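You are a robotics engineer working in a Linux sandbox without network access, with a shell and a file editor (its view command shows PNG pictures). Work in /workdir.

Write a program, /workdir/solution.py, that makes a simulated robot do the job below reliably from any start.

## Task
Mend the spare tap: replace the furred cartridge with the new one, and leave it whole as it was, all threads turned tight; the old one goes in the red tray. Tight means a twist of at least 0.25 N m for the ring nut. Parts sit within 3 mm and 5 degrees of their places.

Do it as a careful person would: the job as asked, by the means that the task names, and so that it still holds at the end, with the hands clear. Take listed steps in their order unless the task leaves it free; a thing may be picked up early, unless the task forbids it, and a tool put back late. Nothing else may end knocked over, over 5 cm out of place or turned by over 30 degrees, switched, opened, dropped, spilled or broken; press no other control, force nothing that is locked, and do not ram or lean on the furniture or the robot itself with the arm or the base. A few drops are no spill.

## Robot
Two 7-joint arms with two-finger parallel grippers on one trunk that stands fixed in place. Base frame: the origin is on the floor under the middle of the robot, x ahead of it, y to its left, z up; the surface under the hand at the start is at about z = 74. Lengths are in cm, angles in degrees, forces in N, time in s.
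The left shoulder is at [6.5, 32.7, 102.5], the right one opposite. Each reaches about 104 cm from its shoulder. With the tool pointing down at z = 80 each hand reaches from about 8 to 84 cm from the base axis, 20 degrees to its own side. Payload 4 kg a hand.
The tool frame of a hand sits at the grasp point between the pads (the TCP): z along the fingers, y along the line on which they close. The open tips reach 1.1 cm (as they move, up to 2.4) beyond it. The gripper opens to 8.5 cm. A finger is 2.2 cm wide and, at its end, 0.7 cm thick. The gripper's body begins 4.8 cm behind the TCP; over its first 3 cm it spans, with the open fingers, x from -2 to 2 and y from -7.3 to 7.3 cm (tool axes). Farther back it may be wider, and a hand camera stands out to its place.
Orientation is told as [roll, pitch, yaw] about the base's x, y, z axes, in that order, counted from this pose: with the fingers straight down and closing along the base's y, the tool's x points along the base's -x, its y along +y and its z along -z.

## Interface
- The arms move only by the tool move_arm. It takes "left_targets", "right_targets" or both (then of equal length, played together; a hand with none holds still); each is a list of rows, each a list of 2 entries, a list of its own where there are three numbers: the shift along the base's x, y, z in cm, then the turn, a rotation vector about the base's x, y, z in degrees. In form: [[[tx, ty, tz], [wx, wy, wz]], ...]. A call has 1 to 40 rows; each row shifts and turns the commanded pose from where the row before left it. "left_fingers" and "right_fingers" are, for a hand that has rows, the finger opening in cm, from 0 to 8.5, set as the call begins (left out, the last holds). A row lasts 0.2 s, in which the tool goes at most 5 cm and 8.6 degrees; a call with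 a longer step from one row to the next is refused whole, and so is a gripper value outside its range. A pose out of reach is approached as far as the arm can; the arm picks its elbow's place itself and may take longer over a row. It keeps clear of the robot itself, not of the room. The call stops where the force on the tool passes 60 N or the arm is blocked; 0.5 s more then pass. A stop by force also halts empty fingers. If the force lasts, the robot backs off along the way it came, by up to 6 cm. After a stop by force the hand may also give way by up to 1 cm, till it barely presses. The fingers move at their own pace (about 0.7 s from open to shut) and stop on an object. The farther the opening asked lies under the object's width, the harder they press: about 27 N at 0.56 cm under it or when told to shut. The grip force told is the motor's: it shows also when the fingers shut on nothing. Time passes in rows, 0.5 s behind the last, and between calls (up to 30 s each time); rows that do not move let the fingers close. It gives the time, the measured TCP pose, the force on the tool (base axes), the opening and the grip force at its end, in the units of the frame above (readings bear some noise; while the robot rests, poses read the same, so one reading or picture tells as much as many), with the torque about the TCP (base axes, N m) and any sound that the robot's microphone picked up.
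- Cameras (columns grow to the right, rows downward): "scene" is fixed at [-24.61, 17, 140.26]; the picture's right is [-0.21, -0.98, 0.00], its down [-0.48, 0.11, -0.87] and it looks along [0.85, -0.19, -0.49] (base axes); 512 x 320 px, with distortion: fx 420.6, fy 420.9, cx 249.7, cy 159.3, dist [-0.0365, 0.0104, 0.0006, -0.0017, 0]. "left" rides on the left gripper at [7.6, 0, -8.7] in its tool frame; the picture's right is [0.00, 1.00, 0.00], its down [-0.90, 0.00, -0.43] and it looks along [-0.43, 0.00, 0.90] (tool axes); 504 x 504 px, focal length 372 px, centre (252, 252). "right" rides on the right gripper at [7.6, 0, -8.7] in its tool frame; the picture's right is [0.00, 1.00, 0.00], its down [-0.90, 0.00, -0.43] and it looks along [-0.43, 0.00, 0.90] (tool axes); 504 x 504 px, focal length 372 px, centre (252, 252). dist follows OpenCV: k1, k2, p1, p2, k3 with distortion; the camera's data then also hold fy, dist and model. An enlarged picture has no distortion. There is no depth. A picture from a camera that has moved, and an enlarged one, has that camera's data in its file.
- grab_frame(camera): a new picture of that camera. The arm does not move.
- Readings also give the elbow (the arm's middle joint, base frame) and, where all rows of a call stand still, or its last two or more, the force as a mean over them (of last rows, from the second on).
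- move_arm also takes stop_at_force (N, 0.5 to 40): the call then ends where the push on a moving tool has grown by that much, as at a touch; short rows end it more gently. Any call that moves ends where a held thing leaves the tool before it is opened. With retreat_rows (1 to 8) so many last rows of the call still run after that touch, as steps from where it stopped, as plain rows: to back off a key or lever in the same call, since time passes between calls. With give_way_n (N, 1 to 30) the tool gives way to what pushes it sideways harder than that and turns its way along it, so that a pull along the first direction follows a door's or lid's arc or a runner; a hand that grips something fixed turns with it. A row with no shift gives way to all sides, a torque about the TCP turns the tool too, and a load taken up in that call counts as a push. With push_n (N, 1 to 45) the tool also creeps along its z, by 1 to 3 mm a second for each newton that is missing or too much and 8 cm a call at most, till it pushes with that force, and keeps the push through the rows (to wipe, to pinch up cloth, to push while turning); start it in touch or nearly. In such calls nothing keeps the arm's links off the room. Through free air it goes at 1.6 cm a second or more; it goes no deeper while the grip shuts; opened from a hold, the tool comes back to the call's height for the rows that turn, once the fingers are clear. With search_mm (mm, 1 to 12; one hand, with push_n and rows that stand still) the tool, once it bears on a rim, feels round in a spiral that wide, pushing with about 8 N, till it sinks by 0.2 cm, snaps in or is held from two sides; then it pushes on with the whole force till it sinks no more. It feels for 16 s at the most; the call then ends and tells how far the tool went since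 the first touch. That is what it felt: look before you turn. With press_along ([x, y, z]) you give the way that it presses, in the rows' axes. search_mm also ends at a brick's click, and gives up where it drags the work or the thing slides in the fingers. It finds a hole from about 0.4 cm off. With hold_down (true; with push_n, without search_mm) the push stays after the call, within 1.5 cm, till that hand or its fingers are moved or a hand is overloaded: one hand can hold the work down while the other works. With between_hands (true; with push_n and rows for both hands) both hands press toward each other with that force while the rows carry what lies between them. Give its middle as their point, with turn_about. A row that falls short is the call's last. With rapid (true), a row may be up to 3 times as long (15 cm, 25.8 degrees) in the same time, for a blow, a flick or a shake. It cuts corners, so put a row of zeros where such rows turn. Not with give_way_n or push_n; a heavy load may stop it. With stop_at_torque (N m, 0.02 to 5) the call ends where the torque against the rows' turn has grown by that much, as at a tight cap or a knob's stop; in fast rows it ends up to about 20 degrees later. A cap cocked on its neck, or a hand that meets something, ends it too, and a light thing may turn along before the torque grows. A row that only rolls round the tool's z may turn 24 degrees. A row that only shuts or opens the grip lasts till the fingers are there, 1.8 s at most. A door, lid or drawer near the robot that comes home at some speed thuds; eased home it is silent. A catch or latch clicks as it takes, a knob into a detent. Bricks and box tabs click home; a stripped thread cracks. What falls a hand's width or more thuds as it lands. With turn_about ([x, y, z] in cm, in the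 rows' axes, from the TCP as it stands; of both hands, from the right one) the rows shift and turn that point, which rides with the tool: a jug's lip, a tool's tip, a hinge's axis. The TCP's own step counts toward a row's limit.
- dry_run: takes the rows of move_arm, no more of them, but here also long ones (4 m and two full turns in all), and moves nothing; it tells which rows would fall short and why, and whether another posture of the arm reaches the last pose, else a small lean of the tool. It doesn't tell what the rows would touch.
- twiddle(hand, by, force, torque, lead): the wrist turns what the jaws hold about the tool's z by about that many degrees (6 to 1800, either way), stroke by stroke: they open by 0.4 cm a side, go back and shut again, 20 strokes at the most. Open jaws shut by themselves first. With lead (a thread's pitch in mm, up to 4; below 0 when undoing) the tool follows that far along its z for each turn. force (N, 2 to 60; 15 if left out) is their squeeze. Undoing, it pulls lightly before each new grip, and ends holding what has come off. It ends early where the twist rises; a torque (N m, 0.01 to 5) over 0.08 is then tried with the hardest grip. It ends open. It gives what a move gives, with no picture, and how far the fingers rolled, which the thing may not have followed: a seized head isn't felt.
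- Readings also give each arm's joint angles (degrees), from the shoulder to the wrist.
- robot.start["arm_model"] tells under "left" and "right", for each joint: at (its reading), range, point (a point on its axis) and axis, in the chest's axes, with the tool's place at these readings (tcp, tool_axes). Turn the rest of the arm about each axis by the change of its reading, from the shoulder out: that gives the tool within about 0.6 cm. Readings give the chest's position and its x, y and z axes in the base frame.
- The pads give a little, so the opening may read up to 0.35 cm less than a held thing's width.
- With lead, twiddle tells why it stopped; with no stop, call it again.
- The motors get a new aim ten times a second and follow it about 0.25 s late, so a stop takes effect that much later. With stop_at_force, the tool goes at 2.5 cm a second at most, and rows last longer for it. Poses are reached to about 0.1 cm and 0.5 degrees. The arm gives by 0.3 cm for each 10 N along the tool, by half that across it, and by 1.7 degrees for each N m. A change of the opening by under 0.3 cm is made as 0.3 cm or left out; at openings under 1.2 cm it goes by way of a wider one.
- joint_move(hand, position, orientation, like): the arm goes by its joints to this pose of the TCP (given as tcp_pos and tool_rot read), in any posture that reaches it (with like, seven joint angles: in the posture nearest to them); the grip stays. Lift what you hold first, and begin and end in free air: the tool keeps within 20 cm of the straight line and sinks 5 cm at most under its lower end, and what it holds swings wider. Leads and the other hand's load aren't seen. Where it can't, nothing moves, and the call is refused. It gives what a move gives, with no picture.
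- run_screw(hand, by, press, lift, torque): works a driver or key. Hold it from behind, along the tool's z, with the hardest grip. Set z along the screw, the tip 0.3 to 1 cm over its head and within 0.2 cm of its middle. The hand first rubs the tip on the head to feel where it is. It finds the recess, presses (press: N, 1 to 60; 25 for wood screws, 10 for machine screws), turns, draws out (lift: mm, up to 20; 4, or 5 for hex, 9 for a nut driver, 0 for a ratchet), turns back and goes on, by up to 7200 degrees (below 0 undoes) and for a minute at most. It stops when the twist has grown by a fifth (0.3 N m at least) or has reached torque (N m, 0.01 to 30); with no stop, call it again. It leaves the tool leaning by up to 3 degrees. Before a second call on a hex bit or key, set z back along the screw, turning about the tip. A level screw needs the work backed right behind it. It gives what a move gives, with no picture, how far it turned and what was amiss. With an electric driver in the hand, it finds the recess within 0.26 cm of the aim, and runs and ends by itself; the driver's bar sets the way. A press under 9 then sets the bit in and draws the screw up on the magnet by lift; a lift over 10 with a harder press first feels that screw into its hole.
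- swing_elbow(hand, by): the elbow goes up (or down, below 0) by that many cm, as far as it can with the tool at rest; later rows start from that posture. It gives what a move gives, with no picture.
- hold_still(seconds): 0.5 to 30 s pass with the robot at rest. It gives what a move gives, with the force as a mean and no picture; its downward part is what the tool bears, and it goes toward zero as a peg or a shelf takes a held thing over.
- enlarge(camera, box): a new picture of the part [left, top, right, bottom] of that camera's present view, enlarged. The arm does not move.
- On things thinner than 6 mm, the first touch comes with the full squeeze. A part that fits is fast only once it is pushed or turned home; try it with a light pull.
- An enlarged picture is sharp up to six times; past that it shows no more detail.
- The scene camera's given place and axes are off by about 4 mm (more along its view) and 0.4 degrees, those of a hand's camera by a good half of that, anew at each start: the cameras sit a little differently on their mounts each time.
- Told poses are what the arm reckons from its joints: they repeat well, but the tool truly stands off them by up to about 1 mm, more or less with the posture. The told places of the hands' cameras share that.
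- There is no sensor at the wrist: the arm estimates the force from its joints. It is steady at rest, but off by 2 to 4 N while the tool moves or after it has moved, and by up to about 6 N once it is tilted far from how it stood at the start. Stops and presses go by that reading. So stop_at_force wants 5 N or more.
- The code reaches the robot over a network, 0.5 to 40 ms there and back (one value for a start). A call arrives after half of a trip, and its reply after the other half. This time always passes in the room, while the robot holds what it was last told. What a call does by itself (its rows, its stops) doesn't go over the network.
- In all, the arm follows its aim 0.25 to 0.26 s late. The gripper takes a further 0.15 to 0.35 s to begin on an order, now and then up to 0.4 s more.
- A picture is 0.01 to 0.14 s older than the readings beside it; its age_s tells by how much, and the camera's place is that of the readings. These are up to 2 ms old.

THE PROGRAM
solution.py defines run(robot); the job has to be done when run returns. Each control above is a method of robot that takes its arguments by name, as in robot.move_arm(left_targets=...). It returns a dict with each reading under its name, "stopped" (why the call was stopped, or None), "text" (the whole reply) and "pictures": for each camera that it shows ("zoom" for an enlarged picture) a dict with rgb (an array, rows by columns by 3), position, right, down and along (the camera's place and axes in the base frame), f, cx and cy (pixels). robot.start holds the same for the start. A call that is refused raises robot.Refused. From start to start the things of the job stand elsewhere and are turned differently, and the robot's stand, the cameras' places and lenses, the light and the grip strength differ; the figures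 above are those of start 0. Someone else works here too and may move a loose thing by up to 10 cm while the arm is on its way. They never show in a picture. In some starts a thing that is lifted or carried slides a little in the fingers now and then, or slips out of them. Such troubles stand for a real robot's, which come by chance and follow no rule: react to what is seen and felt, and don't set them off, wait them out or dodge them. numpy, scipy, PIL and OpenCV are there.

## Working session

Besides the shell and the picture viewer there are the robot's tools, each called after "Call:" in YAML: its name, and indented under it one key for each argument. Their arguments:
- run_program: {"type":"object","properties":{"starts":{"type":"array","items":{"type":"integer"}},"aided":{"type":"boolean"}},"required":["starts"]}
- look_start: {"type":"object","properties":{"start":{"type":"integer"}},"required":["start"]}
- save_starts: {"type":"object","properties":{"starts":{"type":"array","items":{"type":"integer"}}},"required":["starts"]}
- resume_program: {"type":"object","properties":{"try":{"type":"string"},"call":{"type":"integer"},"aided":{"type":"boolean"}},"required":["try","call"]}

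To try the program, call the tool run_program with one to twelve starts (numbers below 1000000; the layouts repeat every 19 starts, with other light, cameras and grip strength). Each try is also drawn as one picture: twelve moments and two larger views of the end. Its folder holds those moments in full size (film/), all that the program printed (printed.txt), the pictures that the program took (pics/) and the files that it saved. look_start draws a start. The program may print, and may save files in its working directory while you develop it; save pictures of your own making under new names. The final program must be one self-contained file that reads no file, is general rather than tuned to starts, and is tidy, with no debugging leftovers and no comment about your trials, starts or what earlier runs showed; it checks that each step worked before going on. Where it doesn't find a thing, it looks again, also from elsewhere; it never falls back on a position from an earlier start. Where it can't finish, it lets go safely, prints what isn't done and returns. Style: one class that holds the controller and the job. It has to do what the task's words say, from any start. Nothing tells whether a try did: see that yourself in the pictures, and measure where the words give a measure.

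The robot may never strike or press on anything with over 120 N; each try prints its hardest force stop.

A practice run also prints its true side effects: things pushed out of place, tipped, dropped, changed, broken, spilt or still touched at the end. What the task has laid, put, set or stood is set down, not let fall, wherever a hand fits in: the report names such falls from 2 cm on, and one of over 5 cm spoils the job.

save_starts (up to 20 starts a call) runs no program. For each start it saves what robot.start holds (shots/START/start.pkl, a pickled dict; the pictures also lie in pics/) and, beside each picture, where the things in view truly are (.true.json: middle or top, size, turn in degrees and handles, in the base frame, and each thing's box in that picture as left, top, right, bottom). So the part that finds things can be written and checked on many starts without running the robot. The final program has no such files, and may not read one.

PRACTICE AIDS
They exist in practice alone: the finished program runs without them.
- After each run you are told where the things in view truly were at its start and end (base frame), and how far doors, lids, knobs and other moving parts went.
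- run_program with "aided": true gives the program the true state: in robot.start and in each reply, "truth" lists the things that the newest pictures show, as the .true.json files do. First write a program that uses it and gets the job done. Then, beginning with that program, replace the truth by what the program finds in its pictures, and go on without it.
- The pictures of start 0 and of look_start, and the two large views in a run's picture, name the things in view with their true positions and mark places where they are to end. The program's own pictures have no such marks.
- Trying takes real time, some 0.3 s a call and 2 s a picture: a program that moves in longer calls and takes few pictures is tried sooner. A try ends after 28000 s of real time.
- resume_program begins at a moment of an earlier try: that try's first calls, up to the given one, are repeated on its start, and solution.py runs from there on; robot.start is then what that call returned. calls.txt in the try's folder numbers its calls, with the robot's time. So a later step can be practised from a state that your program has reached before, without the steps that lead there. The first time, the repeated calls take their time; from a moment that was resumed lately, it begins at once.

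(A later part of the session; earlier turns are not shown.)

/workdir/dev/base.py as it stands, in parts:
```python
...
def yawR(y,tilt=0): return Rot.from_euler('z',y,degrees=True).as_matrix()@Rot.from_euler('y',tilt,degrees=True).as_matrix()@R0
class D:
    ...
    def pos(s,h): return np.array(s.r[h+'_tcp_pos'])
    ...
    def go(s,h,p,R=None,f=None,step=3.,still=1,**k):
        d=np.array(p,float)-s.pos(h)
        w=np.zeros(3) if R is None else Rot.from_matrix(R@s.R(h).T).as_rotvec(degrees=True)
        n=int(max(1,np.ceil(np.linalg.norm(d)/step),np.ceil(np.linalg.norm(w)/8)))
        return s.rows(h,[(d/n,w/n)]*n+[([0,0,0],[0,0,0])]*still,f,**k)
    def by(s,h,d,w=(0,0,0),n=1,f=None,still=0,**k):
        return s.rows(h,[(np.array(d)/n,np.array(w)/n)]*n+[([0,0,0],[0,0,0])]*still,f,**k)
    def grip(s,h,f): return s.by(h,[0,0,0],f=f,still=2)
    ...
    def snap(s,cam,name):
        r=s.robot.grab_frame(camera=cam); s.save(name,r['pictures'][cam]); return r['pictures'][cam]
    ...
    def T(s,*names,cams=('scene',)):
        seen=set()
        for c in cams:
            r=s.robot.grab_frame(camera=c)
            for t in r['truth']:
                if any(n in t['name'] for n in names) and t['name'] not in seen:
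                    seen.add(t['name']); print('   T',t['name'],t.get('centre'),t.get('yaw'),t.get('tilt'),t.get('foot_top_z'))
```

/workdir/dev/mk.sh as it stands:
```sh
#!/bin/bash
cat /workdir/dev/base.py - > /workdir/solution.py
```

```bash
cd /workdir; r=$(ls -d runs/* | tail -1); cut -c1-130 $r/printed.txt | grep -A3 LIFT; tail -1 $r/calls.txt
```

```text
LIFT 3
move_arm t 268.8 [57.64, 5.32, 87.97] [0.0, -0.1, 45.2] F [1.0, -1.3, -1.5] M [0.24, 0.23, -0.14] gap 3.43 43.8 J [5.4, 56.0, -52.
   T new cartridge [57.6, 5.3, 86.4] 124.0 0 [83.0, 89.8]
move_arm t 270.9 [57.73, 5.31, 79.05] [0.0, -0.1, 45.2] F [1.2, -1.7, -0.2] M [0.13, 0.14, -0.01] gap 3.43 44.3 J [6.0, 62.0, -48.
--
LIFT 3
move_arm t 276.6 [57.67, 5.36, 88.02] [0.0, -0.1, 45.2] F [1.0, -1.5, -0.4] M [0.19, 0.12, -0.07] gap 3.43 43.7 J [5.4, 55.9, -52.
   T new cartridge [57.7, 5.3, 86.3] 124.0 0 [82.9, 89.7]
move_arm t 278.7 [57.68, 5.29, 79.11] [0.0, -0.1, 45.2] F [0.4, -2.7, -1.5] M [0.47, -0.01, 0.0] gap 3.43 43.3 J [6.1, 61.9, -48.4
--
LIFT 0.5
move_arm t 287.5 [57.76, 5.29, 88.07] [0.0, -0.1, 45.2] F [0.6, -1.9, -2.2] M [0.19, 0.11, -0.18] gap 3.43 43.4 J [5.6, 55.8, -52.
   T new cartridge [57.8, 5.3, 86.2] 124.0 0 [82.8, 89.6]
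move_arm t 289.7 [57.68, 5.24, 79.23] [0.0, -0.1, 45.2] F [0.8, -2.5, 1.4] M [0.41, 0.03, 0.06] gap 3.43 43.7 J [5.8, 62.1, -49.3,
--
LIFT 0.5
move_arm t 298.7 [57.7, 5.37, 87.92] [0.0, -0.1, 45.2] F [0.0, -2.4, -2.2] M [0.39, 0.01, -0.19] gap 3.43 43.4 J [5.5, 55.7, -51.9
   T new cartridge [57.6, 5.3, 86.3] 124.0 0 [82.9, 89.7]
move_arm t 300.8 [57.7, 5.28, 79.06] [0.0, -0.1, 45.2] F [-0.1, -1.6, 0.1] M [0.3, 0.01, -0.08] gap 3.43 42.8 J [5.9, 62.1, -49.0,
--
LIFT 3
move_arm t 306.7 [57.72, 5.32, 87.94] [0.0, -0.1, 45.2] F [1.5, -1.4, -1.3] M [0.27, 0.28, -0.04] gap 3.43 43.5 J [5.7, 55.7, -51.
   T new cartridge [57.6, 5.2, 85.9] 124.0 0 [82.5, 89.3]
move_arm t 308.8 [57.75, 5.26, 79.48] [-0.1, -0.1, 45.2] F [0.9, -0.9, 4.7] M [0.23, 0.28, -0.08] gap 3.43 44.1 J [5.9, 61.7, -49.
--
LIFT 1.5
move_arm t 315.9 [57.75, 5.26, 88.03] [0.0, -0.1, 45.2] F [0.0, -0.5, -2.6] M [-0.1, 0.04, -0.09] gap 3.43 43.3 J [5.9, 55.5, -51.
   T new cartridge [57.6, 5.1, 86.8] 124.0 0 [83.4, 90.2]
move_arm t 318.0 [57.62, 5.35, 79.09] [0.2, -0.1, 45.2] F [1.6, -2.2, -0.8] M [0.32, 0.29, -0.06] gap 3.43 43.9 J [6.1, 61.8, -48.
154 319.7 s move_arm
```

```bash
cd /workdir; cat >> dev/base.py <<'E'
    def where(s,name,cam):
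        for t in s.robot.grab_frame(camera=cam)['truth']:
            if name in t['name']: return np.array(t['centre'])
    def pick(s,h,name,xy,z,R,f,w):
        for k in range(5):
            s.go(h,[*xy,92],R,f=f); c=s.where(name,h)
            s.go(h,[*c[:2],z],still=2,step=1.5); s.grip(h,0); s.go(h,[*c[:2],92],step=1.5)
            if abs(s.r[h+'_finger_gap']-w)<0.3: return
E
dev/mk.sh <<'E'
def run(robot):
    d=D(robot); h='left'
    d.pick(h,'new',[57.7,5.3],79,yawR(45),5.5,3.45)
    d.go(h,[51,0.1,92]); d.snap(h,'v1');  d.T('new',cams=('left',))
    d.go(h,[51,0.1,88.6],still=2)
    d.by(h,[0,0,-3.8],n=14,stop_at_force=6);d.T('new',cams=('left',))
    d.by(h,[0,0,0],[0,0,40],n=5,still=2); d.T('new',cams=('left',))
    d.grip(h,5.5); d.go(h,[51,0.1,92]); d.snap(h,'v2');  d.T('new',cams=('left',))
    d.pick(h,'nut',[42.9,9],76.8,yawR(135),7,5.05)
    d.go(h,[51,0.1,92]); d.by(h,[0,0,0],[0,0,140],n=8); d.go(h,[51,0.1,86.5],step=1,still=2); d.T('nut',cams=('left',))
    d.by(h,[0,0,-2.5],n=12,stop_at_force=6);d.T('nut',cams=('left',))
    for i in range(3):
        d.by(h,[0,0,-0.15/4],[0,0,-90],n=6,still=2);d.T('nut',cams=('left',))
    d.by(h,[0,0,0.4],still=2);d.T('nut',cams=('left',))
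    d.by(h,[0,0,-0.4],still=2)
E
```

```text
(no output)
```

Call:
resume_program:
  try: "runs/010_start2"
  call: 117
  aided: true

```text
start 2: the program ran to its end; ended at 308 s after 37 calls; force stops 0; side effects: mt nut is still touched; mt lever is still touched; picture: runs/013_start2/film.png
truly, at the start (base frame, cm): new cartridge middle [57.7, 5.3, 77.4], turned 125.0 degrees; ring nut middle [51.0, 0.1, 83.3], turned -45.0 degrees; tap lever middle [48.5, -2.4, 87.4], turned -45.0 degrees; red tray top [69.4, 4.3, 74.4], turned -45.0 degrees
truly, at the end (base frame, cm): new cartridge middle [51.0, 0.0, 83.8], turned 164.0 degrees; ring nut middle [51.0, 0.1, 83.7], turned -37.0 degrees; tap lever middle [32.5, -37.5, 104.4], turned -44.0 degrees; furred cartridge middle [69.3, 4.5, 77.8], turned -43.0 degrees; red tray top [69.4, 4.3, 74.4], turned -45.0 degrees; red tray middle [69.4, 4.3, 75.1], turned -45.0 degrees; blue caramel jar middle [65.8, -19.7, 76.2], turned -45.0 degrees; red jam jar middle [72.9, -12.7, 76.2], turned -45.0 degrees; mixer tap leaflet middle [80.7, 17.6, 87.3], turned -50.0 degrees; brown carton left wall middle [79.6, -25.7, 74.8], turned to 2.0 degrees (shut 90.0, open 0.0); brown carton left top flap middle [85.8, -19.6, 74.8], turned to 0.0 degrees (shut 90.0, open 0.0)
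truly, parts that move: brown carton left wall turns from 90 (shut) to 0 (open) degrees: 2 at the start, 2 to 2 on the way, 2 at the end; brown carton left top flap turns from 90 (shut) to 0 (open) degrees: 0 at the start, 0 to 0 on the way, 0 at the end
move_arm t 287.8 [42.86, 9.06, 76.73] [-0.1, -0.1, 135.1] F [1.1, -2.3, -1.0] M [0.24, 0.15, -0.1] gap 5.07 44.0 J [15.8, 44.1, -25.8, 106.8, 31.0, 36.3, -15.9] stop None
move_arm t 290.7 [42.91, 8.95, 92.06] [-0.1, -0.1, 135.1] F [-0.5, -2.4, -3.3] M [0.36, 0.02, -0.16] gap 5.07 43.5 J [8.9, 30.1, -35.8, 97.6, 20.2, 59.0, -6.8] stop None
move_arm t 292.2 [50.96, 0.09, 91.9] [-0.2, -0.1, 135.1] F [0.5, -1.9, -0.8] M [0.17, 0.0, -0.05] gap 5.07 43.4 J [19.8, 43.6, -32.1, 72.4, 23.0, 70.4, -7.4] stop None
move_arm t 294.6 [50.93, 0.05, 91.92] [0.0, -0.1, -85.0] F [0.0, -1.4, -2.3] M [0.34, 0.0, -0.08] gap 5.07 43.1 J [69.5, 57.6, 77.8, 75.1, -55.8, 88.0, -93.6] stop None
move_arm t 296.7 [51.04, 0.17, 86.46] [0.0, -0.1, -85.1] F [1.3, -1.9, -2.0] M [0.35, 0.14, -0.2] gap 5.07 43.3 J [69.6, 61.6, 75.6, 79.4, -59.3, 82.7, -90.8] stop None
   T ring nut [51.0, 0.2, 85.4] -127.0 0 [83.7, 87.0]
move_arm t 299.3 [51.01, 0.03, 84.89] [0.0, -0.2, -85.1] F [0.6, -4.3, -0.1] M [0.23, 0.11, -0.09] gap 5.07 43.2 J [69.6, 62.6, 74.4, 80.3, -60.2, 80.9, -90.4] stop stopped in row 10 (left hand): the force on the tool changed by as much as was asked; the commanded pose now lies on the row's line, as far along as the tool got
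   >> stopped in row 10 (left hand): the force on the tool changed by as much as was asked; the commanded pose now lies on the row's line, as far along as the tool got
   T ring nut [51.0, 0.1, 83.8] -127.0 0 [82.1, 85.4]
move_arm t 301.5 [50.95, 0.07, 84.84] [-0.1, 0.0, -175.0] F [-0.5, -3.1, -0.5] M [0.14, 0.28, -0.16] gap 5.07 43.6 J [41.6, 44.1, 9.9, 78.8, -8.0, 57.8, -35.1] stop None
   T ring nut [51.0, 0.1, 83.7] 143.0 0 [82.1, 85.4]
move_arm t 303.7 [50.99, 0.13, 84.81] [-0.1, -0.1, 95.0] F [0.2, -1.7, -1.0] M [0.24, 0.27, -0.11] gap 5.07 43.4 J [19.6, 48.3, -31.4, 77.8, 26.6, 61.1, 29.8] stop None
   T ring nut [51.0, 0.1, 83.7] 53.0 0 [82.1, 85.4]
move_arm t 306.1 [51.06, 0.08, 84.76] [-0.1, -0.3, 4.7] F [1.1, -5.0, -2.0] M [0.25, 0.16, 0.0] gap 5.07 43.2 J [6.9, 61.5, -65.5, 77.3, 55.9, 75.3, 101.8] stop None
   T ring nut [51.0, 0.1, 83.7] -37.0 0 [82.0, 85.3]
move_arm t 307.2 [51.06, 0.08, 84.76] [-0.1, -0.3, 4.7] F [2.4, -6.8, -8.6] M [0.21, 0.07, 0.01] gap 5.07 43.7 J [6.9, 61.4, -65.5, 77.4, 55.9, 75.3, 101.8] stop None
   T ring nut [51.0, 0.1, 83.7] -37.0 0 [82.0, 85.3]
move_arm t 308.3 [51.06, 0.08, 84.76] [-0.1, -0.3, 4.7] F [1.2, -5.3, -1.8] M [0.2, 0.17, -0.04] gap 5.07 43.2 J [6.9, 61.4, -65.4, 77.3, 55.8, 75.3, 101.9] stop None
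```

```bash
cd /workdir; r=$(ls -d runs/* | tail -1); cut -c1-130 $r/printed.txt | head -32; tail -1 $r/calls.txt
```

```text
move_arm t 262.9 [57.74, 5.2, 91.96] [-0.1, -0.2, 45.2] F [0.0, -1.8, -1.7] M [0.11, 0.01, -0.04] gap 5.58 0.1 J [6.0, 53.4, -53.1
move_arm t 265.6 [57.75, 5.34, 78.96] [0.1, -0.1, 45.3] F [0.4, -1.5, 0.2] M [0.18, 0.02, -0.19] gap 5.58 0.1 J [6.0, 62.1, -48.6,
move_arm t 267.3 [57.76, 5.34, 78.99] [0.1, -0.2, 45.2] F [0.3, -1.0, 0.6] M [0.17, 0.01, -0.2] gap 3.43 44.0 J [6.1, 62.1, -48.6,
move_arm t 269.8 [57.64, 5.29, 92.04] [0.1, -0.1, 45.2] F [1.4, -1.9, -0.2] M [0.17, 0.12, -0.21] gap 3.43 43.8 J [5.9, 53.4, -53.
move_arm t 271.1 [51.01, 0.14, 92.01] [0.1, -0.1, 45.3] F [2.2, -3.1, -2.2] M [0.48, 0.26, -0.03] gap 3.43 44.3 J [10.8, 50.5, -54
   T new cartridge [51.0, 0.1, 90.4] 124.0 0 [87.0, 93.9]
move_arm t 272.5 [51.04, 0.05, 88.6] [0.1, -0.1, 45.3] F [0.6, -1.6, -0.9] M [0.21, 0.0, 0.04] gap 3.43 43.5 J [11.0, 52.6, -53.1,
move_arm t 276.0 [50.99, 0.03, 85.39] [0.1, -0.2, 45.2] F [0.1, -1.6, -0.2] M [0.36, 0.1, 0.09] gap 3.43 43.6 J [11.3, 54.6, -51.5
   >> stopped in row 14 (left hand): the force on the tool changed by as much as was asked; the commanded pose now lies on the row
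   T new cartridge [51.0, 0.0, 83.8] 124.0 0 [80.4, 87.2]
move_arm t 277.9 [51.02, 0.04, 85.39] [0.3, -0.1, 84.8] F [-0.3, -1.4, -0.8] M [0.14, -0.02, -0.05] gap 3.43 44.0 J [14.8, 51.3, -
   T new cartridge [51.0, 0.0, 83.8] 164.0 0 [80.4, 87.2]
move_arm t 279.4 [51.02, 0.03, 85.39] [0.3, -0.1, 84.8] F [-0.1, -1.5, -0.5] M [0.15, -0.01, -0.05] gap 5.51 0.0 J [14.8, 51.3, -4
move_arm t 280.7 [51.0, 0.15, 92.04] [0.3, 0.0, 84.9] F [0.3, -1.0, -0.6] M [0.09, 0.02, -0.09] gap 5.51 0.1 J [14.2, 47.2, -44.9,
   T new cartridge [51.0, 0.0, 83.8] 164.0 0 [80.4, 87.2]
move_arm t 282.9 [42.88, 8.94, 91.94] [-0.1, 0.1, 135.0] F [1.6, -2.1, -1.5] M [0.34, 0.24, -0.07] gap 7.0 0.0 J [9.2, 29.9, -35.2
move_arm t 286.0 [42.84, 9.05, 76.71] [-0.1, -0.1, 135.1] F [1.0, -1.8, -1.4] M [0.19, 0.13, -0.13] gap 7.0 0.1 J [15.8, 44.2, -25
move_arm t 287.8 [42.86, 9.06, 76.73] [-0.1, -0.1, 135.1] F [1.1, -2.3, -1.0] M [0.24, 0.15, -0.1] gap 5.07 44.0 J [15.8, 44.1, -2
move_arm t 290.7 [42.91, 8.95, 92.06] [-0.1, -0.1, 135.1] F [-0.5, -2.4, -3.3] M [0.36, 0.02, -0.16] gap 5.07 43.5 J [8.9, 30.1, -
move_arm t 292.2 [50.96, 0.09, 91.9] [-0.2, -0.1, 135.1] F [0.5, -1.9, -0.8] M [0.17, 0.0, -0.05] gap 5.07 43.4 J [19.8, 43.6, -32
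move_arm t 294.6 [50.93, 0.05, 91.92] [0.0, -0.1, -85.0] F [0.0, -1.4, -2.3] M [0.34, 0.0, -0.08] gap 5.07 43.1 J [69.5, 57.6, 77.
move_arm t 296.7 [51.04, 0.17, 86.46] [0.0, -0.1, -85.1] F [1.3, -1.9, -2.0] M [0.35, 0.14, -0.2] gap 5.07 43.3 J [69.6, 61.6, 75.
   T ring nut [51.0, 0.2, 85.4] -127.0 0 [83.7, 87.0]
move_arm t 299.3 [51.01, 0.03, 84.89] [0.0, -0.2, -85.1] F [0.6, -4.3, -0.1] M [0.23, 0.11, -0.09] gap 5.07 43.2 J [69.6, 62.6, 74
   >> stopped in row 10 (left hand): the force on the tool changed by as much as was asked; the commanded pose now lies on the row
   T ring nut [51.0, 0.1, 83.8] -127.0 0 [82.1, 85.4]
move_arm t 301.5 [50.95, 0.07, 84.84] [-0.1, 0.0, -175.0] F [-0.5, -3.1, -0.5] M [0.14, 0.28, -0.16] gap 5.07 43.6 J [41.6, 44.1, 
   T ring nut [51.0, 0.1, 83.7] 143.0 0 [82.1, 85.4]
move_arm t 303.7 [50.99, 0.13, 84.81] [-0.1, -0.1, 95.0] F [0.2, -1.7, -1.0] M [0.24, 0.27, -0.11] gap 5.07 43.4 J [19.6, 48.3, -3
   T ring nut [51.0, 0.1, 83.7] 53.0 0 [82.1, 85.4]
move_arm t 306.1 [51.06, 0.08, 84.76] [-0.1, -0.3, 4.7] F [1.1, -5.0, -2.0] M [0.25, 0.16, 0.0] gap 5.07 43.2 J [6.9, 61.5, -65.5,
   T ring nut [51.0, 0.1, 83.7] -37.0 0 [82.0, 85.3]
154 308.3 s move_arm
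```

```bash
cd /workdir; dev/mk.sh <<'E'
def run(robot):
    d=D(robot); h='left'
    for k in range(2):
        d.grip(h,6.5)
        d.by(h,[0,0,0],[0,0,270],n=12,still=1)
        d.go(h,[51,0.1,d.pos(h)[2]],yawR(275),still=2)
        d.grip(h,0)
        d.by(h,[0,0,-0.15*.75],[0,0,-270],n=18,still=2);d.T('nut',cams=('left',))
    d.grip(h,6.5)
    d.by(h,[0,0,0],[0,0,270],n=12,still=1)
    d.go(h,[51,0.1,d.pos(h)[2]],yawR(275),still=2)
    d.grip(h,0)
    d.by(h,[0,0,-0.15*.5],[0,0,-200],n=14,still=2);d.T('nut',cams=('left',))
    for i in range(18):
        r=d.by(h,[0,0,0],[0,0,-5],n=1,still=3)
        d.T('nut',cams=('left',))
        if r['left_moment'][2]>0.9: break
E
```

```text
(no output)
```

Call:
resume_program:
  try: "runs/013_start2"
  call: 154
  aided: true

```text
start 2: the program ran to its end; ended at 375 s after 54 calls; force stops 1, the hardest at 68 N; side effects: mt lever is still touched; mt cartridge is still touched; picture: runs/014_start2/film.png
truly, at the start (base frame, cm): new cartridge middle [57.7, 5.3, 77.4], turned 125.0 degrees; ring nut middle [51.0, 0.1, 83.3], turned -45.0 degrees; tap lever middle [48.5, -2.4, 87.4], turned -45.0 degrees; red tray top [69.4, 4.3, 74.4], turned -45.0 degrees
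truly, at the end (base frame, cm): new cartridge middle [51.1, 0.1, 83.9], turned -175.0 degrees; ring nut middle [42.9, 9.0, 75.6], turned 95.0 degrees; tap lever middle [32.5, -37.5, 104.4], turned -44.0 degrees; furred cartridge middle [69.3, 4.5, 77.8], turned -43.0 degrees; red tray top [69.4, 4.3, 74.4], turned -45.0 degrees; red tray middle [69.4, 4.3, 75.1], turned -45.0 degrees; blue caramel jar middle [65.8, -19.7, 76.2], turned -45.0 degrees; red jam jar middle [72.9, -12.7, 76.2], turned -45.0 degrees; mixer tap leaflet middle [80.7, 17.6, 87.3], turned -50.0 degrees; brown carton left bottom flap middle [73.4, -31.9, 74.8], turned to 0.0 degrees (shut 90.0, open 0.0); brown carton left wall middle [79.6, -25.7, 74.8], turned to 2.0 degrees (shut 90.0, open 0.0); brown carton left top flap middle [85.8, -19.6, 74.8], turned to 0.0 degrees (shut 90.0, open 0.0); brown carton front bottom flap middle [75.3, -34.3, 74.2], turned to 0.0 degrees (shut 90.0, open 0.0)
truly, parts that move: brown carton left wall turns from 90 (shut) to 0 (open) degrees: 2 at the start, 2 to 2 on the way, 2 at the end; brown carton left top flap turns from 90 (shut) to 0 (open) degrees: 0 at the start, 0 to 0 on the way, 0 at the end; brown carton left bottom flap turns from 90 (shut) to 0 (open) degrees: 0 at the start, 0 to 0 on the way, 0 at the end; brown carton front bottom flap turns from 90 (shut) to 0 (open) degrees: 0 at the start, 0 to 0 on the way, 0 at the end
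 58.2, 91.5] stop None
   >> stops so far: 7, the hardest at 68 N
   T ring nut [42.9, 9.0, 75.6] 95.0 0 [74.0, 77.3]
move_arm t 364.7 [49.85, -2.69, 85.25] [-1.7, -2.9, 24.8] F [-3.9, -3.2, 2.2] M [0.31, 0.01, -0.13] gap 0.0 35.9 J [24.3, 46.7, -29.1, 79.3, 27.2, 58.1, 95.9] stop None
   >> stops so far: 7, the hardest at 68 N
   T ring nut [42.9, 9.0, 75.6] 95.0 0 [74.0, 77.3]
move_arm t 366.0 [49.86, -2.74, 85.24] [-1.7, -2.8, 20.0] F [-2.1, -5.5, 2.2] M [0.37, 0.28, -0.21] gap 0.0 35.2 J [23.5, 47.1, -30.5, 79.3, 28.0, 58.2, 100.1] stop None
   >> stops so far: 7, the hardest at 68 N
   T ring nut [42.9, 9.0, 75.6] 95.0 0 [74.0, 77.3]
move_arm t 367.3 [49.86, -2.77, 85.11] [-1.9, -3.0, 14.9] F [-3.6, -3.2, 0.7] M [-0.08, 0.12, -0.14] gap 0.0 35.4 J [22.7, 47.3, -31.8, 79.8, 29.2, 57.8, 104.3] stop None
   >> stops so far: 7, the hardest at 68 N
   T ring nut [42.9, 9.0, 75.6] 95.0 0 [74.0, 77.3]
move_arm t 368.7 [49.82, -2.75, 85.13] [-1.9, -2.8, 9.8] F [-4.3, -6.0, 1.6] M [0.37, 0.1, -0.12] gap 0.0 34.8 J [21.7, 47.6, -33.4, 79.8, 30.0, 58.1, 109.1] stop None
   >> stops so far: 7, the hardest at 68 N
   T ring nut [42.9, 9.0, 75.6] 95.0 0 [74.0, 77.3]
move_arm t 370.0 [49.77, -2.77, 85.11] [-1.6, -3.0, 4.9] F [-4.5, -4.2, 0.2] M [0.09, 0.19, -0.06] gap 0.0 35.6 J [21.2, 47.9, -34.4, 79.9, 31.1, 58.3, 113.1] stop None
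   >> stops so far: 7, the hardest at 68 N
   T ring nut [42.9, 9.0, 75.6] 95.0 0 [74.0, 77.3]
move_arm t 371.3 [49.8, -2.74, 85.16] [-1.5, -2.8, -0.2] F [-5.1, -3.8, 0.8] M [-0.05, 0.11, 0.0] gap 0.0 35.6 J [20.3, 48.4, -35.9, 79.6, 31.8, 58.9, 117.9] stop None
   >> stops so far: 7, the hardest at 68 N
   T ring nut [42.9, 9.0, 75.6] 95.0 0 [74.0, 77.3]
move_arm t 372.6 [49.68, -2.69, 85.18] [-1.5, -3.1, -5.0] F [-6.8, -2.4, 2.6] M [0.19, -0.01, 0.09] gap 0.0 35.4 J [19.7, 48.4, -37.1, 80.2, 32.9, 58.8, 121.9] stop None
   >> stops so far: 7, the hardest at 68 N
   T ring nut [42.9, 9.0, 75.6] 95.0 0 [74.0, 77.3]
move_arm t 374.0 [50.03, -2.66, 85.22] [-1.6, -3.4, -10.0] F [-2.6, -4.6, 2.5] M [0.21, -0.08, -0.08] gap 0.0 35.2 J [18.7, 48.8, -38.4, 80.0, 33.9, 58.9, 126.6] stop None
   >> stops so far: 7, the hardest at 68 N
   T ring nut [42.9, 9.0, 75.6] 95.0 0 [74.0, 77.3]
move_arm t 375.3 [50.07, -2.66, 85.2] [-1.4, -3.3, -14.8] F [-2.2, -1.8, 2.0] M [0.0, -0.04, -0.02] gap 0.0 35.6 J [18.1, 49.4, -39.7, 79.7, 34.8, 59.5, 131.0] stop None
   >> stops so far: 7, the hardest at 68 N
   T ring nut [42.9, 9.0, 75.6] 95.0 0 [74.0, 77.3]
```

```bash
cd /workdir; r=$(ls -d runs/* | tail -1); cut -c1-120 $r/printed.txt | tail -42; tail -1 $r/calls.txt
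```

```text
move_arm t 358.0 [49.92, -2.64, 85.26] [-1.7, -2.9, 49.7] F [-1.8, -3.6, 1.5] M [0.26, 0.34, 0.04] gap 0.0 35.4 J [28.5,
   >> stops so far: 7, the hardest at 68 N
   T ring nut [42.9, 9.0, 75.6] 95.0 0 [74.0, 77.3]
move_arm t 359.4 [49.89, -2.67, 85.26] [-1.5, -2.9, 44.8] F [-3.4, -3.3, 2.6] M [0.29, 0.12, 0.06] gap 0.0 35.6 J [27.7,
   >> stops so far: 7, the hardest at 68 N
   T ring nut [42.9, 9.0, 75.6] 95.0 0 [74.0, 77.3]
move_arm t 360.7 [49.94, -2.66, 85.26] [-1.5, -2.6, 39.8] F [-3.2, -3.1, 3.8] M [0.15, 0.12, 0.01] gap 0.0 35.7 J [26.6,
   >> stops so far: 7, the hardest at 68 N
   T ring nut [42.9, 9.0, 75.6] 95.0 0 [74.0, 77.3]
move_arm t 362.0 [49.93, -2.65, 85.25] [-1.5, -2.9, 34.8] F [-1.8, -2.4, 3.0] M [0.29, 0.26, -0.05] gap 0.0 35.8 J [26.1
   >> stops so far: 7, the hardest at 68 N
   T ring nut [42.9, 9.0, 75.6] 95.0 0 [74.0, 77.3]
move_arm t 363.4 [49.94, -2.67, 85.25] [-1.7, -2.9, 29.9] F [-2.9, -3.1, 2.5] M [0.23, 0.06, 0.0] gap 0.0 35.6 J [25.1, 
   >> stops so far: 7, the hardest at 68 N
   T ring nut [42.9, 9.0, 75.6] 95.0 0 [74.0, 77.3]
move_arm t 364.7 [49.85, -2.69, 85.25] [-1.7, -2.9, 24.8] F [-3.9, -3.2, 2.2] M [0.31, 0.01, -0.13] gap 0.0 35.9 J [24.3
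   >> stops so far: 7, the hardest at 68 N
   T ring nut [42.9, 9.0, 75.6] 95.0 0 [74.0, 77.3]
move_arm t 366.0 [49.86, -2.74, 85.24] [-1.7, -2.8, 20.0] F [-2.1, -5.5, 2.2] M [0.37, 0.28, -0.21] gap 0.0 35.2 J [23.5
   >> stops so far: 7, the hardest at 68 N
   T ring nut [42.9, 9.0, 75.6] 95.0 0 [74.0, 77.3]
move_arm t 367.3 [49.86, -2.77, 85.11] [-1.9, -3.0, 14.9] F [-3.6, -3.2, 0.7] M [-0.08, 0.12, -0.14] gap 0.0 35.4 J [22.
   >> stops so far: 7, the hardest at 68 N
   T ring nut [42.9, 9.0, 75.6] 95.0 0 [74.0, 77.3]
move_arm t 368.7 [49.82, -2.75, 85.13] [-1.9, -2.8, 9.8] F [-4.3, -6.0, 1.6] M [0.37, 0.1, -0.12] gap 0.0 34.8 J [21.7, 
   >> stops so far: 7, the hardest at 68 N
   T ring nut [42.9, 9.0, 75.6] 95.0 0 [74.0, 77.3]
move_arm t 370.0 [49.77, -2.77, 85.11] [-1.6, -3.0, 4.9] F [-4.5, -4.2, 0.2] M [0.09, 0.19, -0.06] gap 0.0 35.6 J [21.2,
   >> stops so far: 7, the hardest at 68 N
   T ring nut [42.9, 9.0, 75.6] 95.0 0 [74.0, 77.3]
move_arm t 371.3 [49.8, -2.74, 85.16] [-1.5, -2.8, -0.2] F [-5.1, -3.8, 0.8] M [-0.05, 0.11, 0.0] gap 0.0 35.6 J [20.3, 
   >> stops so far: 7, the hardest at 68 N
   T ring nut [42.9, 9.0, 75.6] 95.0 0 [74.0, 77.3]
move_arm t 372.6 [49.68, -2.69, 85.18] [-1.5, -3.1, -5.0] F [-6.8, -2.4, 2.6] M [0.19, -0.01, 0.09] gap 0.0 35.4 J [19.7
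   >> stops so far: 7, the hardest at 68 N
   T ring nut [42.9, 9.0, 75.6] 95.0 0 [74.0, 77.3]
move_arm t 374.0 [50.03, -2.66, 85.22] [-1.6, -3.4, -10.0] F [-2.6, -4.6, 2.5] M [0.21, -0.08, -0.08] gap 0.0 35.2 J [18
   >> stops so far: 7, the hardest at 68 N
   T ring nut [42.9, 9.0, 75.6] 95.0 0 [74.0, 77.3]
move_arm t 375.3 [50.07, -2.66, 85.2] [-1.4, -3.3, -14.8] F [-2.2, -1.8, 2.0] M [0.0, -0.04, -0.02] gap 0.0 35.6 J [18.1
   >> stops so far: 7, the hardest at 68 N
   T ring nut [42.9, 9.0, 75.6] 95.0 0 [74.0, 77.3]
208 375.3 s grab_frame
```

```bash
cd /workdir; cat > dev/base2.py <<'E'
import numpy as np, cv2, time, pickle
from scipy.spatial.transform import Rotation as Rot
R0=np.diag([-1.,1,-1])
def rpy2R(r): return Rot.from_euler('xyz',r,degrees=True).as_matrix()@R0
def yawR(y,tilt=0): return Rot.from_euler('z',y,degrees=True).as_matrix()@Rot.from_euler('y',tilt,degrees=True).as_matrix()@R0
SG={'left':1,'right':-1}
class D:
    def __init__(s,robot):
        s.robot=robot; s.r=robot.start; s.cmd={}; s.tr={}; s.quiet=False; s.note(robot.start)
        for h in SG: s.sync(h)
    def note(s,r):
        for t in r.get('truth',[]):
            if t['name']=='red tray' and 'top' not in t: continue
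            s.tr[t['name']]=t
    def az(s,h,p): return np.degrees(np.arctan2(p[1]-33*SG[h],p[0]-6))
    def sync(s,h):
        p=s.pos(h); y=s.r[h+'_tool_rot'][2]
        est=s.az(h,p)+SG[h]*(180-s.r[h+'_joint angles'][6])
        y+=360*round((est-y)/360)
        s.cmd[h]=(p,y,s.R(h))
    def pos(s,h): return np.array(s.r[h+'_tcp_pos'])
    def R(s,h): return rpy2R(s.r[h+'_tool_rot'])
    def show(s,h,tag=''):
        r=s.r
        if s.quiet and not r['stopped']: return
        print(tag[:4],r['t'],r[h+'_tcp_pos'],r[h+'_tool_rot'],'F',r[h+'_wrist_force'],'M',r[h+'_moment'],'g',r[h+'_finger_gap'],r[h+'_gripper_force'],'J7',r[h+'_joint angles'][6])
        ex=[l[:110] for l in r['text'].split('\n') if not l.startswith(('t:','left_','right_','chest')) and 'joints allow' not in l]
        if ex: print('   >>',' | '.join(ex))
    def call(s,name,h=None,**k):
        r=getattr(s.robot,name)(**k)
        if 'left_tcp_pos' in r: s.r=r
        s.note(r)
        if h: s.show(h,name)
        return r
    def go(s,h,p=None,yaw=None,f=None,step=3.,still=1,turn=None,**k):
        p0,y0,Rc=s.cmd[h]
        p=p0 if p is None else np.array(p,float); yaw=y0 if yaw is None else yaw
        d=p-p0; turn=turn or (20 if np.linalg.norm(d)<1e-6 else 8)
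        n=int(max(1,np.ceil(np.linalg.norm(d)/step),np.ceil(abs(yaw-y0)/turn)))
        rows=[];Rp=Rc
        for i in range(1,n+1):
            Rn=yawR(y0+(yaw-y0)*i/n) if np.linalg.norm(d)>1e-6 else Rot.from_euler('z',(yaw-y0)/n,degrees=True).as_matrix()@Rp
            rows.append([(d/n).tolist(),Rot.from_matrix(Rn@Rp.T).as_rotvec(degrees=True).tolist()]); Rp=Rn
        rows+=[[[0,0,0],[0,0,0]]]*still
        for i in range(0,len(rows),40):
            a={h+'_targets':rows[i:i+40]}
            if f is not None: a[h+'_fingers']=f
            r=s.call('move_arm',h,**a,**k)
            if r['stopped'] or 'out of reach' in r['text']: s.sync(h); return r
        s.cmd[h]=(p,yaw,Rp)
        return r
    def dz(s,h,z,**k): return s.go(h,s.cmd[h][0]+[0,0,z],**k)
    def grip(s,h,f): return s.go(h,f=f,still=2)
    def near(s,h,yaw,p,mod=360):
        mid=s.az(h,p)+180*SG[h]
        return yaw+mod*round((mid-yaw)/mod)
    def save(s,name,p):
        cv2.imwrite(name+'.png',p['rgb'][...,::-1]); pickle.dump((dict(p),{k:v for k,v in s.r.items() if k not in('pictures',)},dict(s.tr)),open(name+'.pkl','wb'))
    def snap(s,cam,name=None):
        r=s.call('grab_frame',camera=cam)
        if name: s.save(name,r['pictures'][cam])
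        return r['pictures'][cam]
    def zoom(s,cam,name,P,half,c=None):
        c=c or s.snap(cam)
        d=np.array(P)-c['position']; z=d@c['along']; u=c['cx']+c['f']*d@c['right']/z; v=c['cy']+c['f']*d@c['down']/z
        hh=half*c['f']/z
        H,W=c['rgb'].shape[:2]
        b=[max(0,u-hh*W/H),max(0,v-hh),min(W,u+hh*W/H),min(H,v+hh)]
        r=s.robot.enlarge(camera=cam,box=[int(x) for x in b]); s.save(name,r['pictures']['zoom']); return r['pictures']['zoom']
    def T(s,name,h=None):
        t=s.tr[name]
        print('   T',name,t['centre'],t['yaw'],t['tilt'],*([] if h is None else ['rel',np.round(s.R(h).T@(np.array(t['centre'])-s.pos(h)),2),'ryaw',round((t['yaw']-s.r[h+'_tool_rot'][2])%360),'g',s.r[h+'_finger_gap'],'t',s.r['t']]))
E
cat > dev/mk.sh <<'E'
#!/bin/bash
cat /workdir/dev/base2.py - > /workdir/solution.py
E
dev/mk.sh <<'E'
def run(robot):
    d=D(robot); d.quiet=True; N='new cartridge'
    c=np.array(d.tr[N]['centre']); tap=np.array(d.tr['ring nut']['centre'])
    h='left' if c[1]>0 else 'right'; o='right' if h=='left' else 'left'
    d.go(o,[30,38*SG[o],112])
    for k in range(4):
        c=np.array(d.tr[N]['centre'])
        yaw=d.near(h,np.degrees(np.arctan2(*(tap-c)[1::-1])),c)
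        d.go(h,[*c[:2],100],yaw,f=5.5); d.snap(h); d.T(N)
        c=np.array(d.tr[N]['centre'])
        if d.tr[N]['tilt']>10 or c[2]<77: return
        d.go(h,[*c[:2],86]); d.T(N)
        c=np.array(d.tr[N]['centre'])
        d.go(h,[*c[:2],79],step=1.5); d.grip(h,0); d.T(N,h)
        for dz in [1,2,3,6]+[0]*3+[-6]:
            if dz: r=d.dz(h,dz,step=1.5)
            else:
                u=(c-tap)[:2]; u/=np.linalg.norm(u); p=d.cmd[h][0].copy()
                r=d.go(h,p+[u[1]*5,-u[0]*5,0])
                if not r['stopped']: r=d.go(h,p)
            d.T(N,h)
            if r[h+'_finger_gap']<3: print('LOST'); break
        else:
            d.dz(h,-4.5); d.dz(h,-2,step=0.4,stop_at_force=5)
        d.grip(h,5.5); d.go(h,[*d.pos(h)[:2],96])
E
```

```text
(no output)
```

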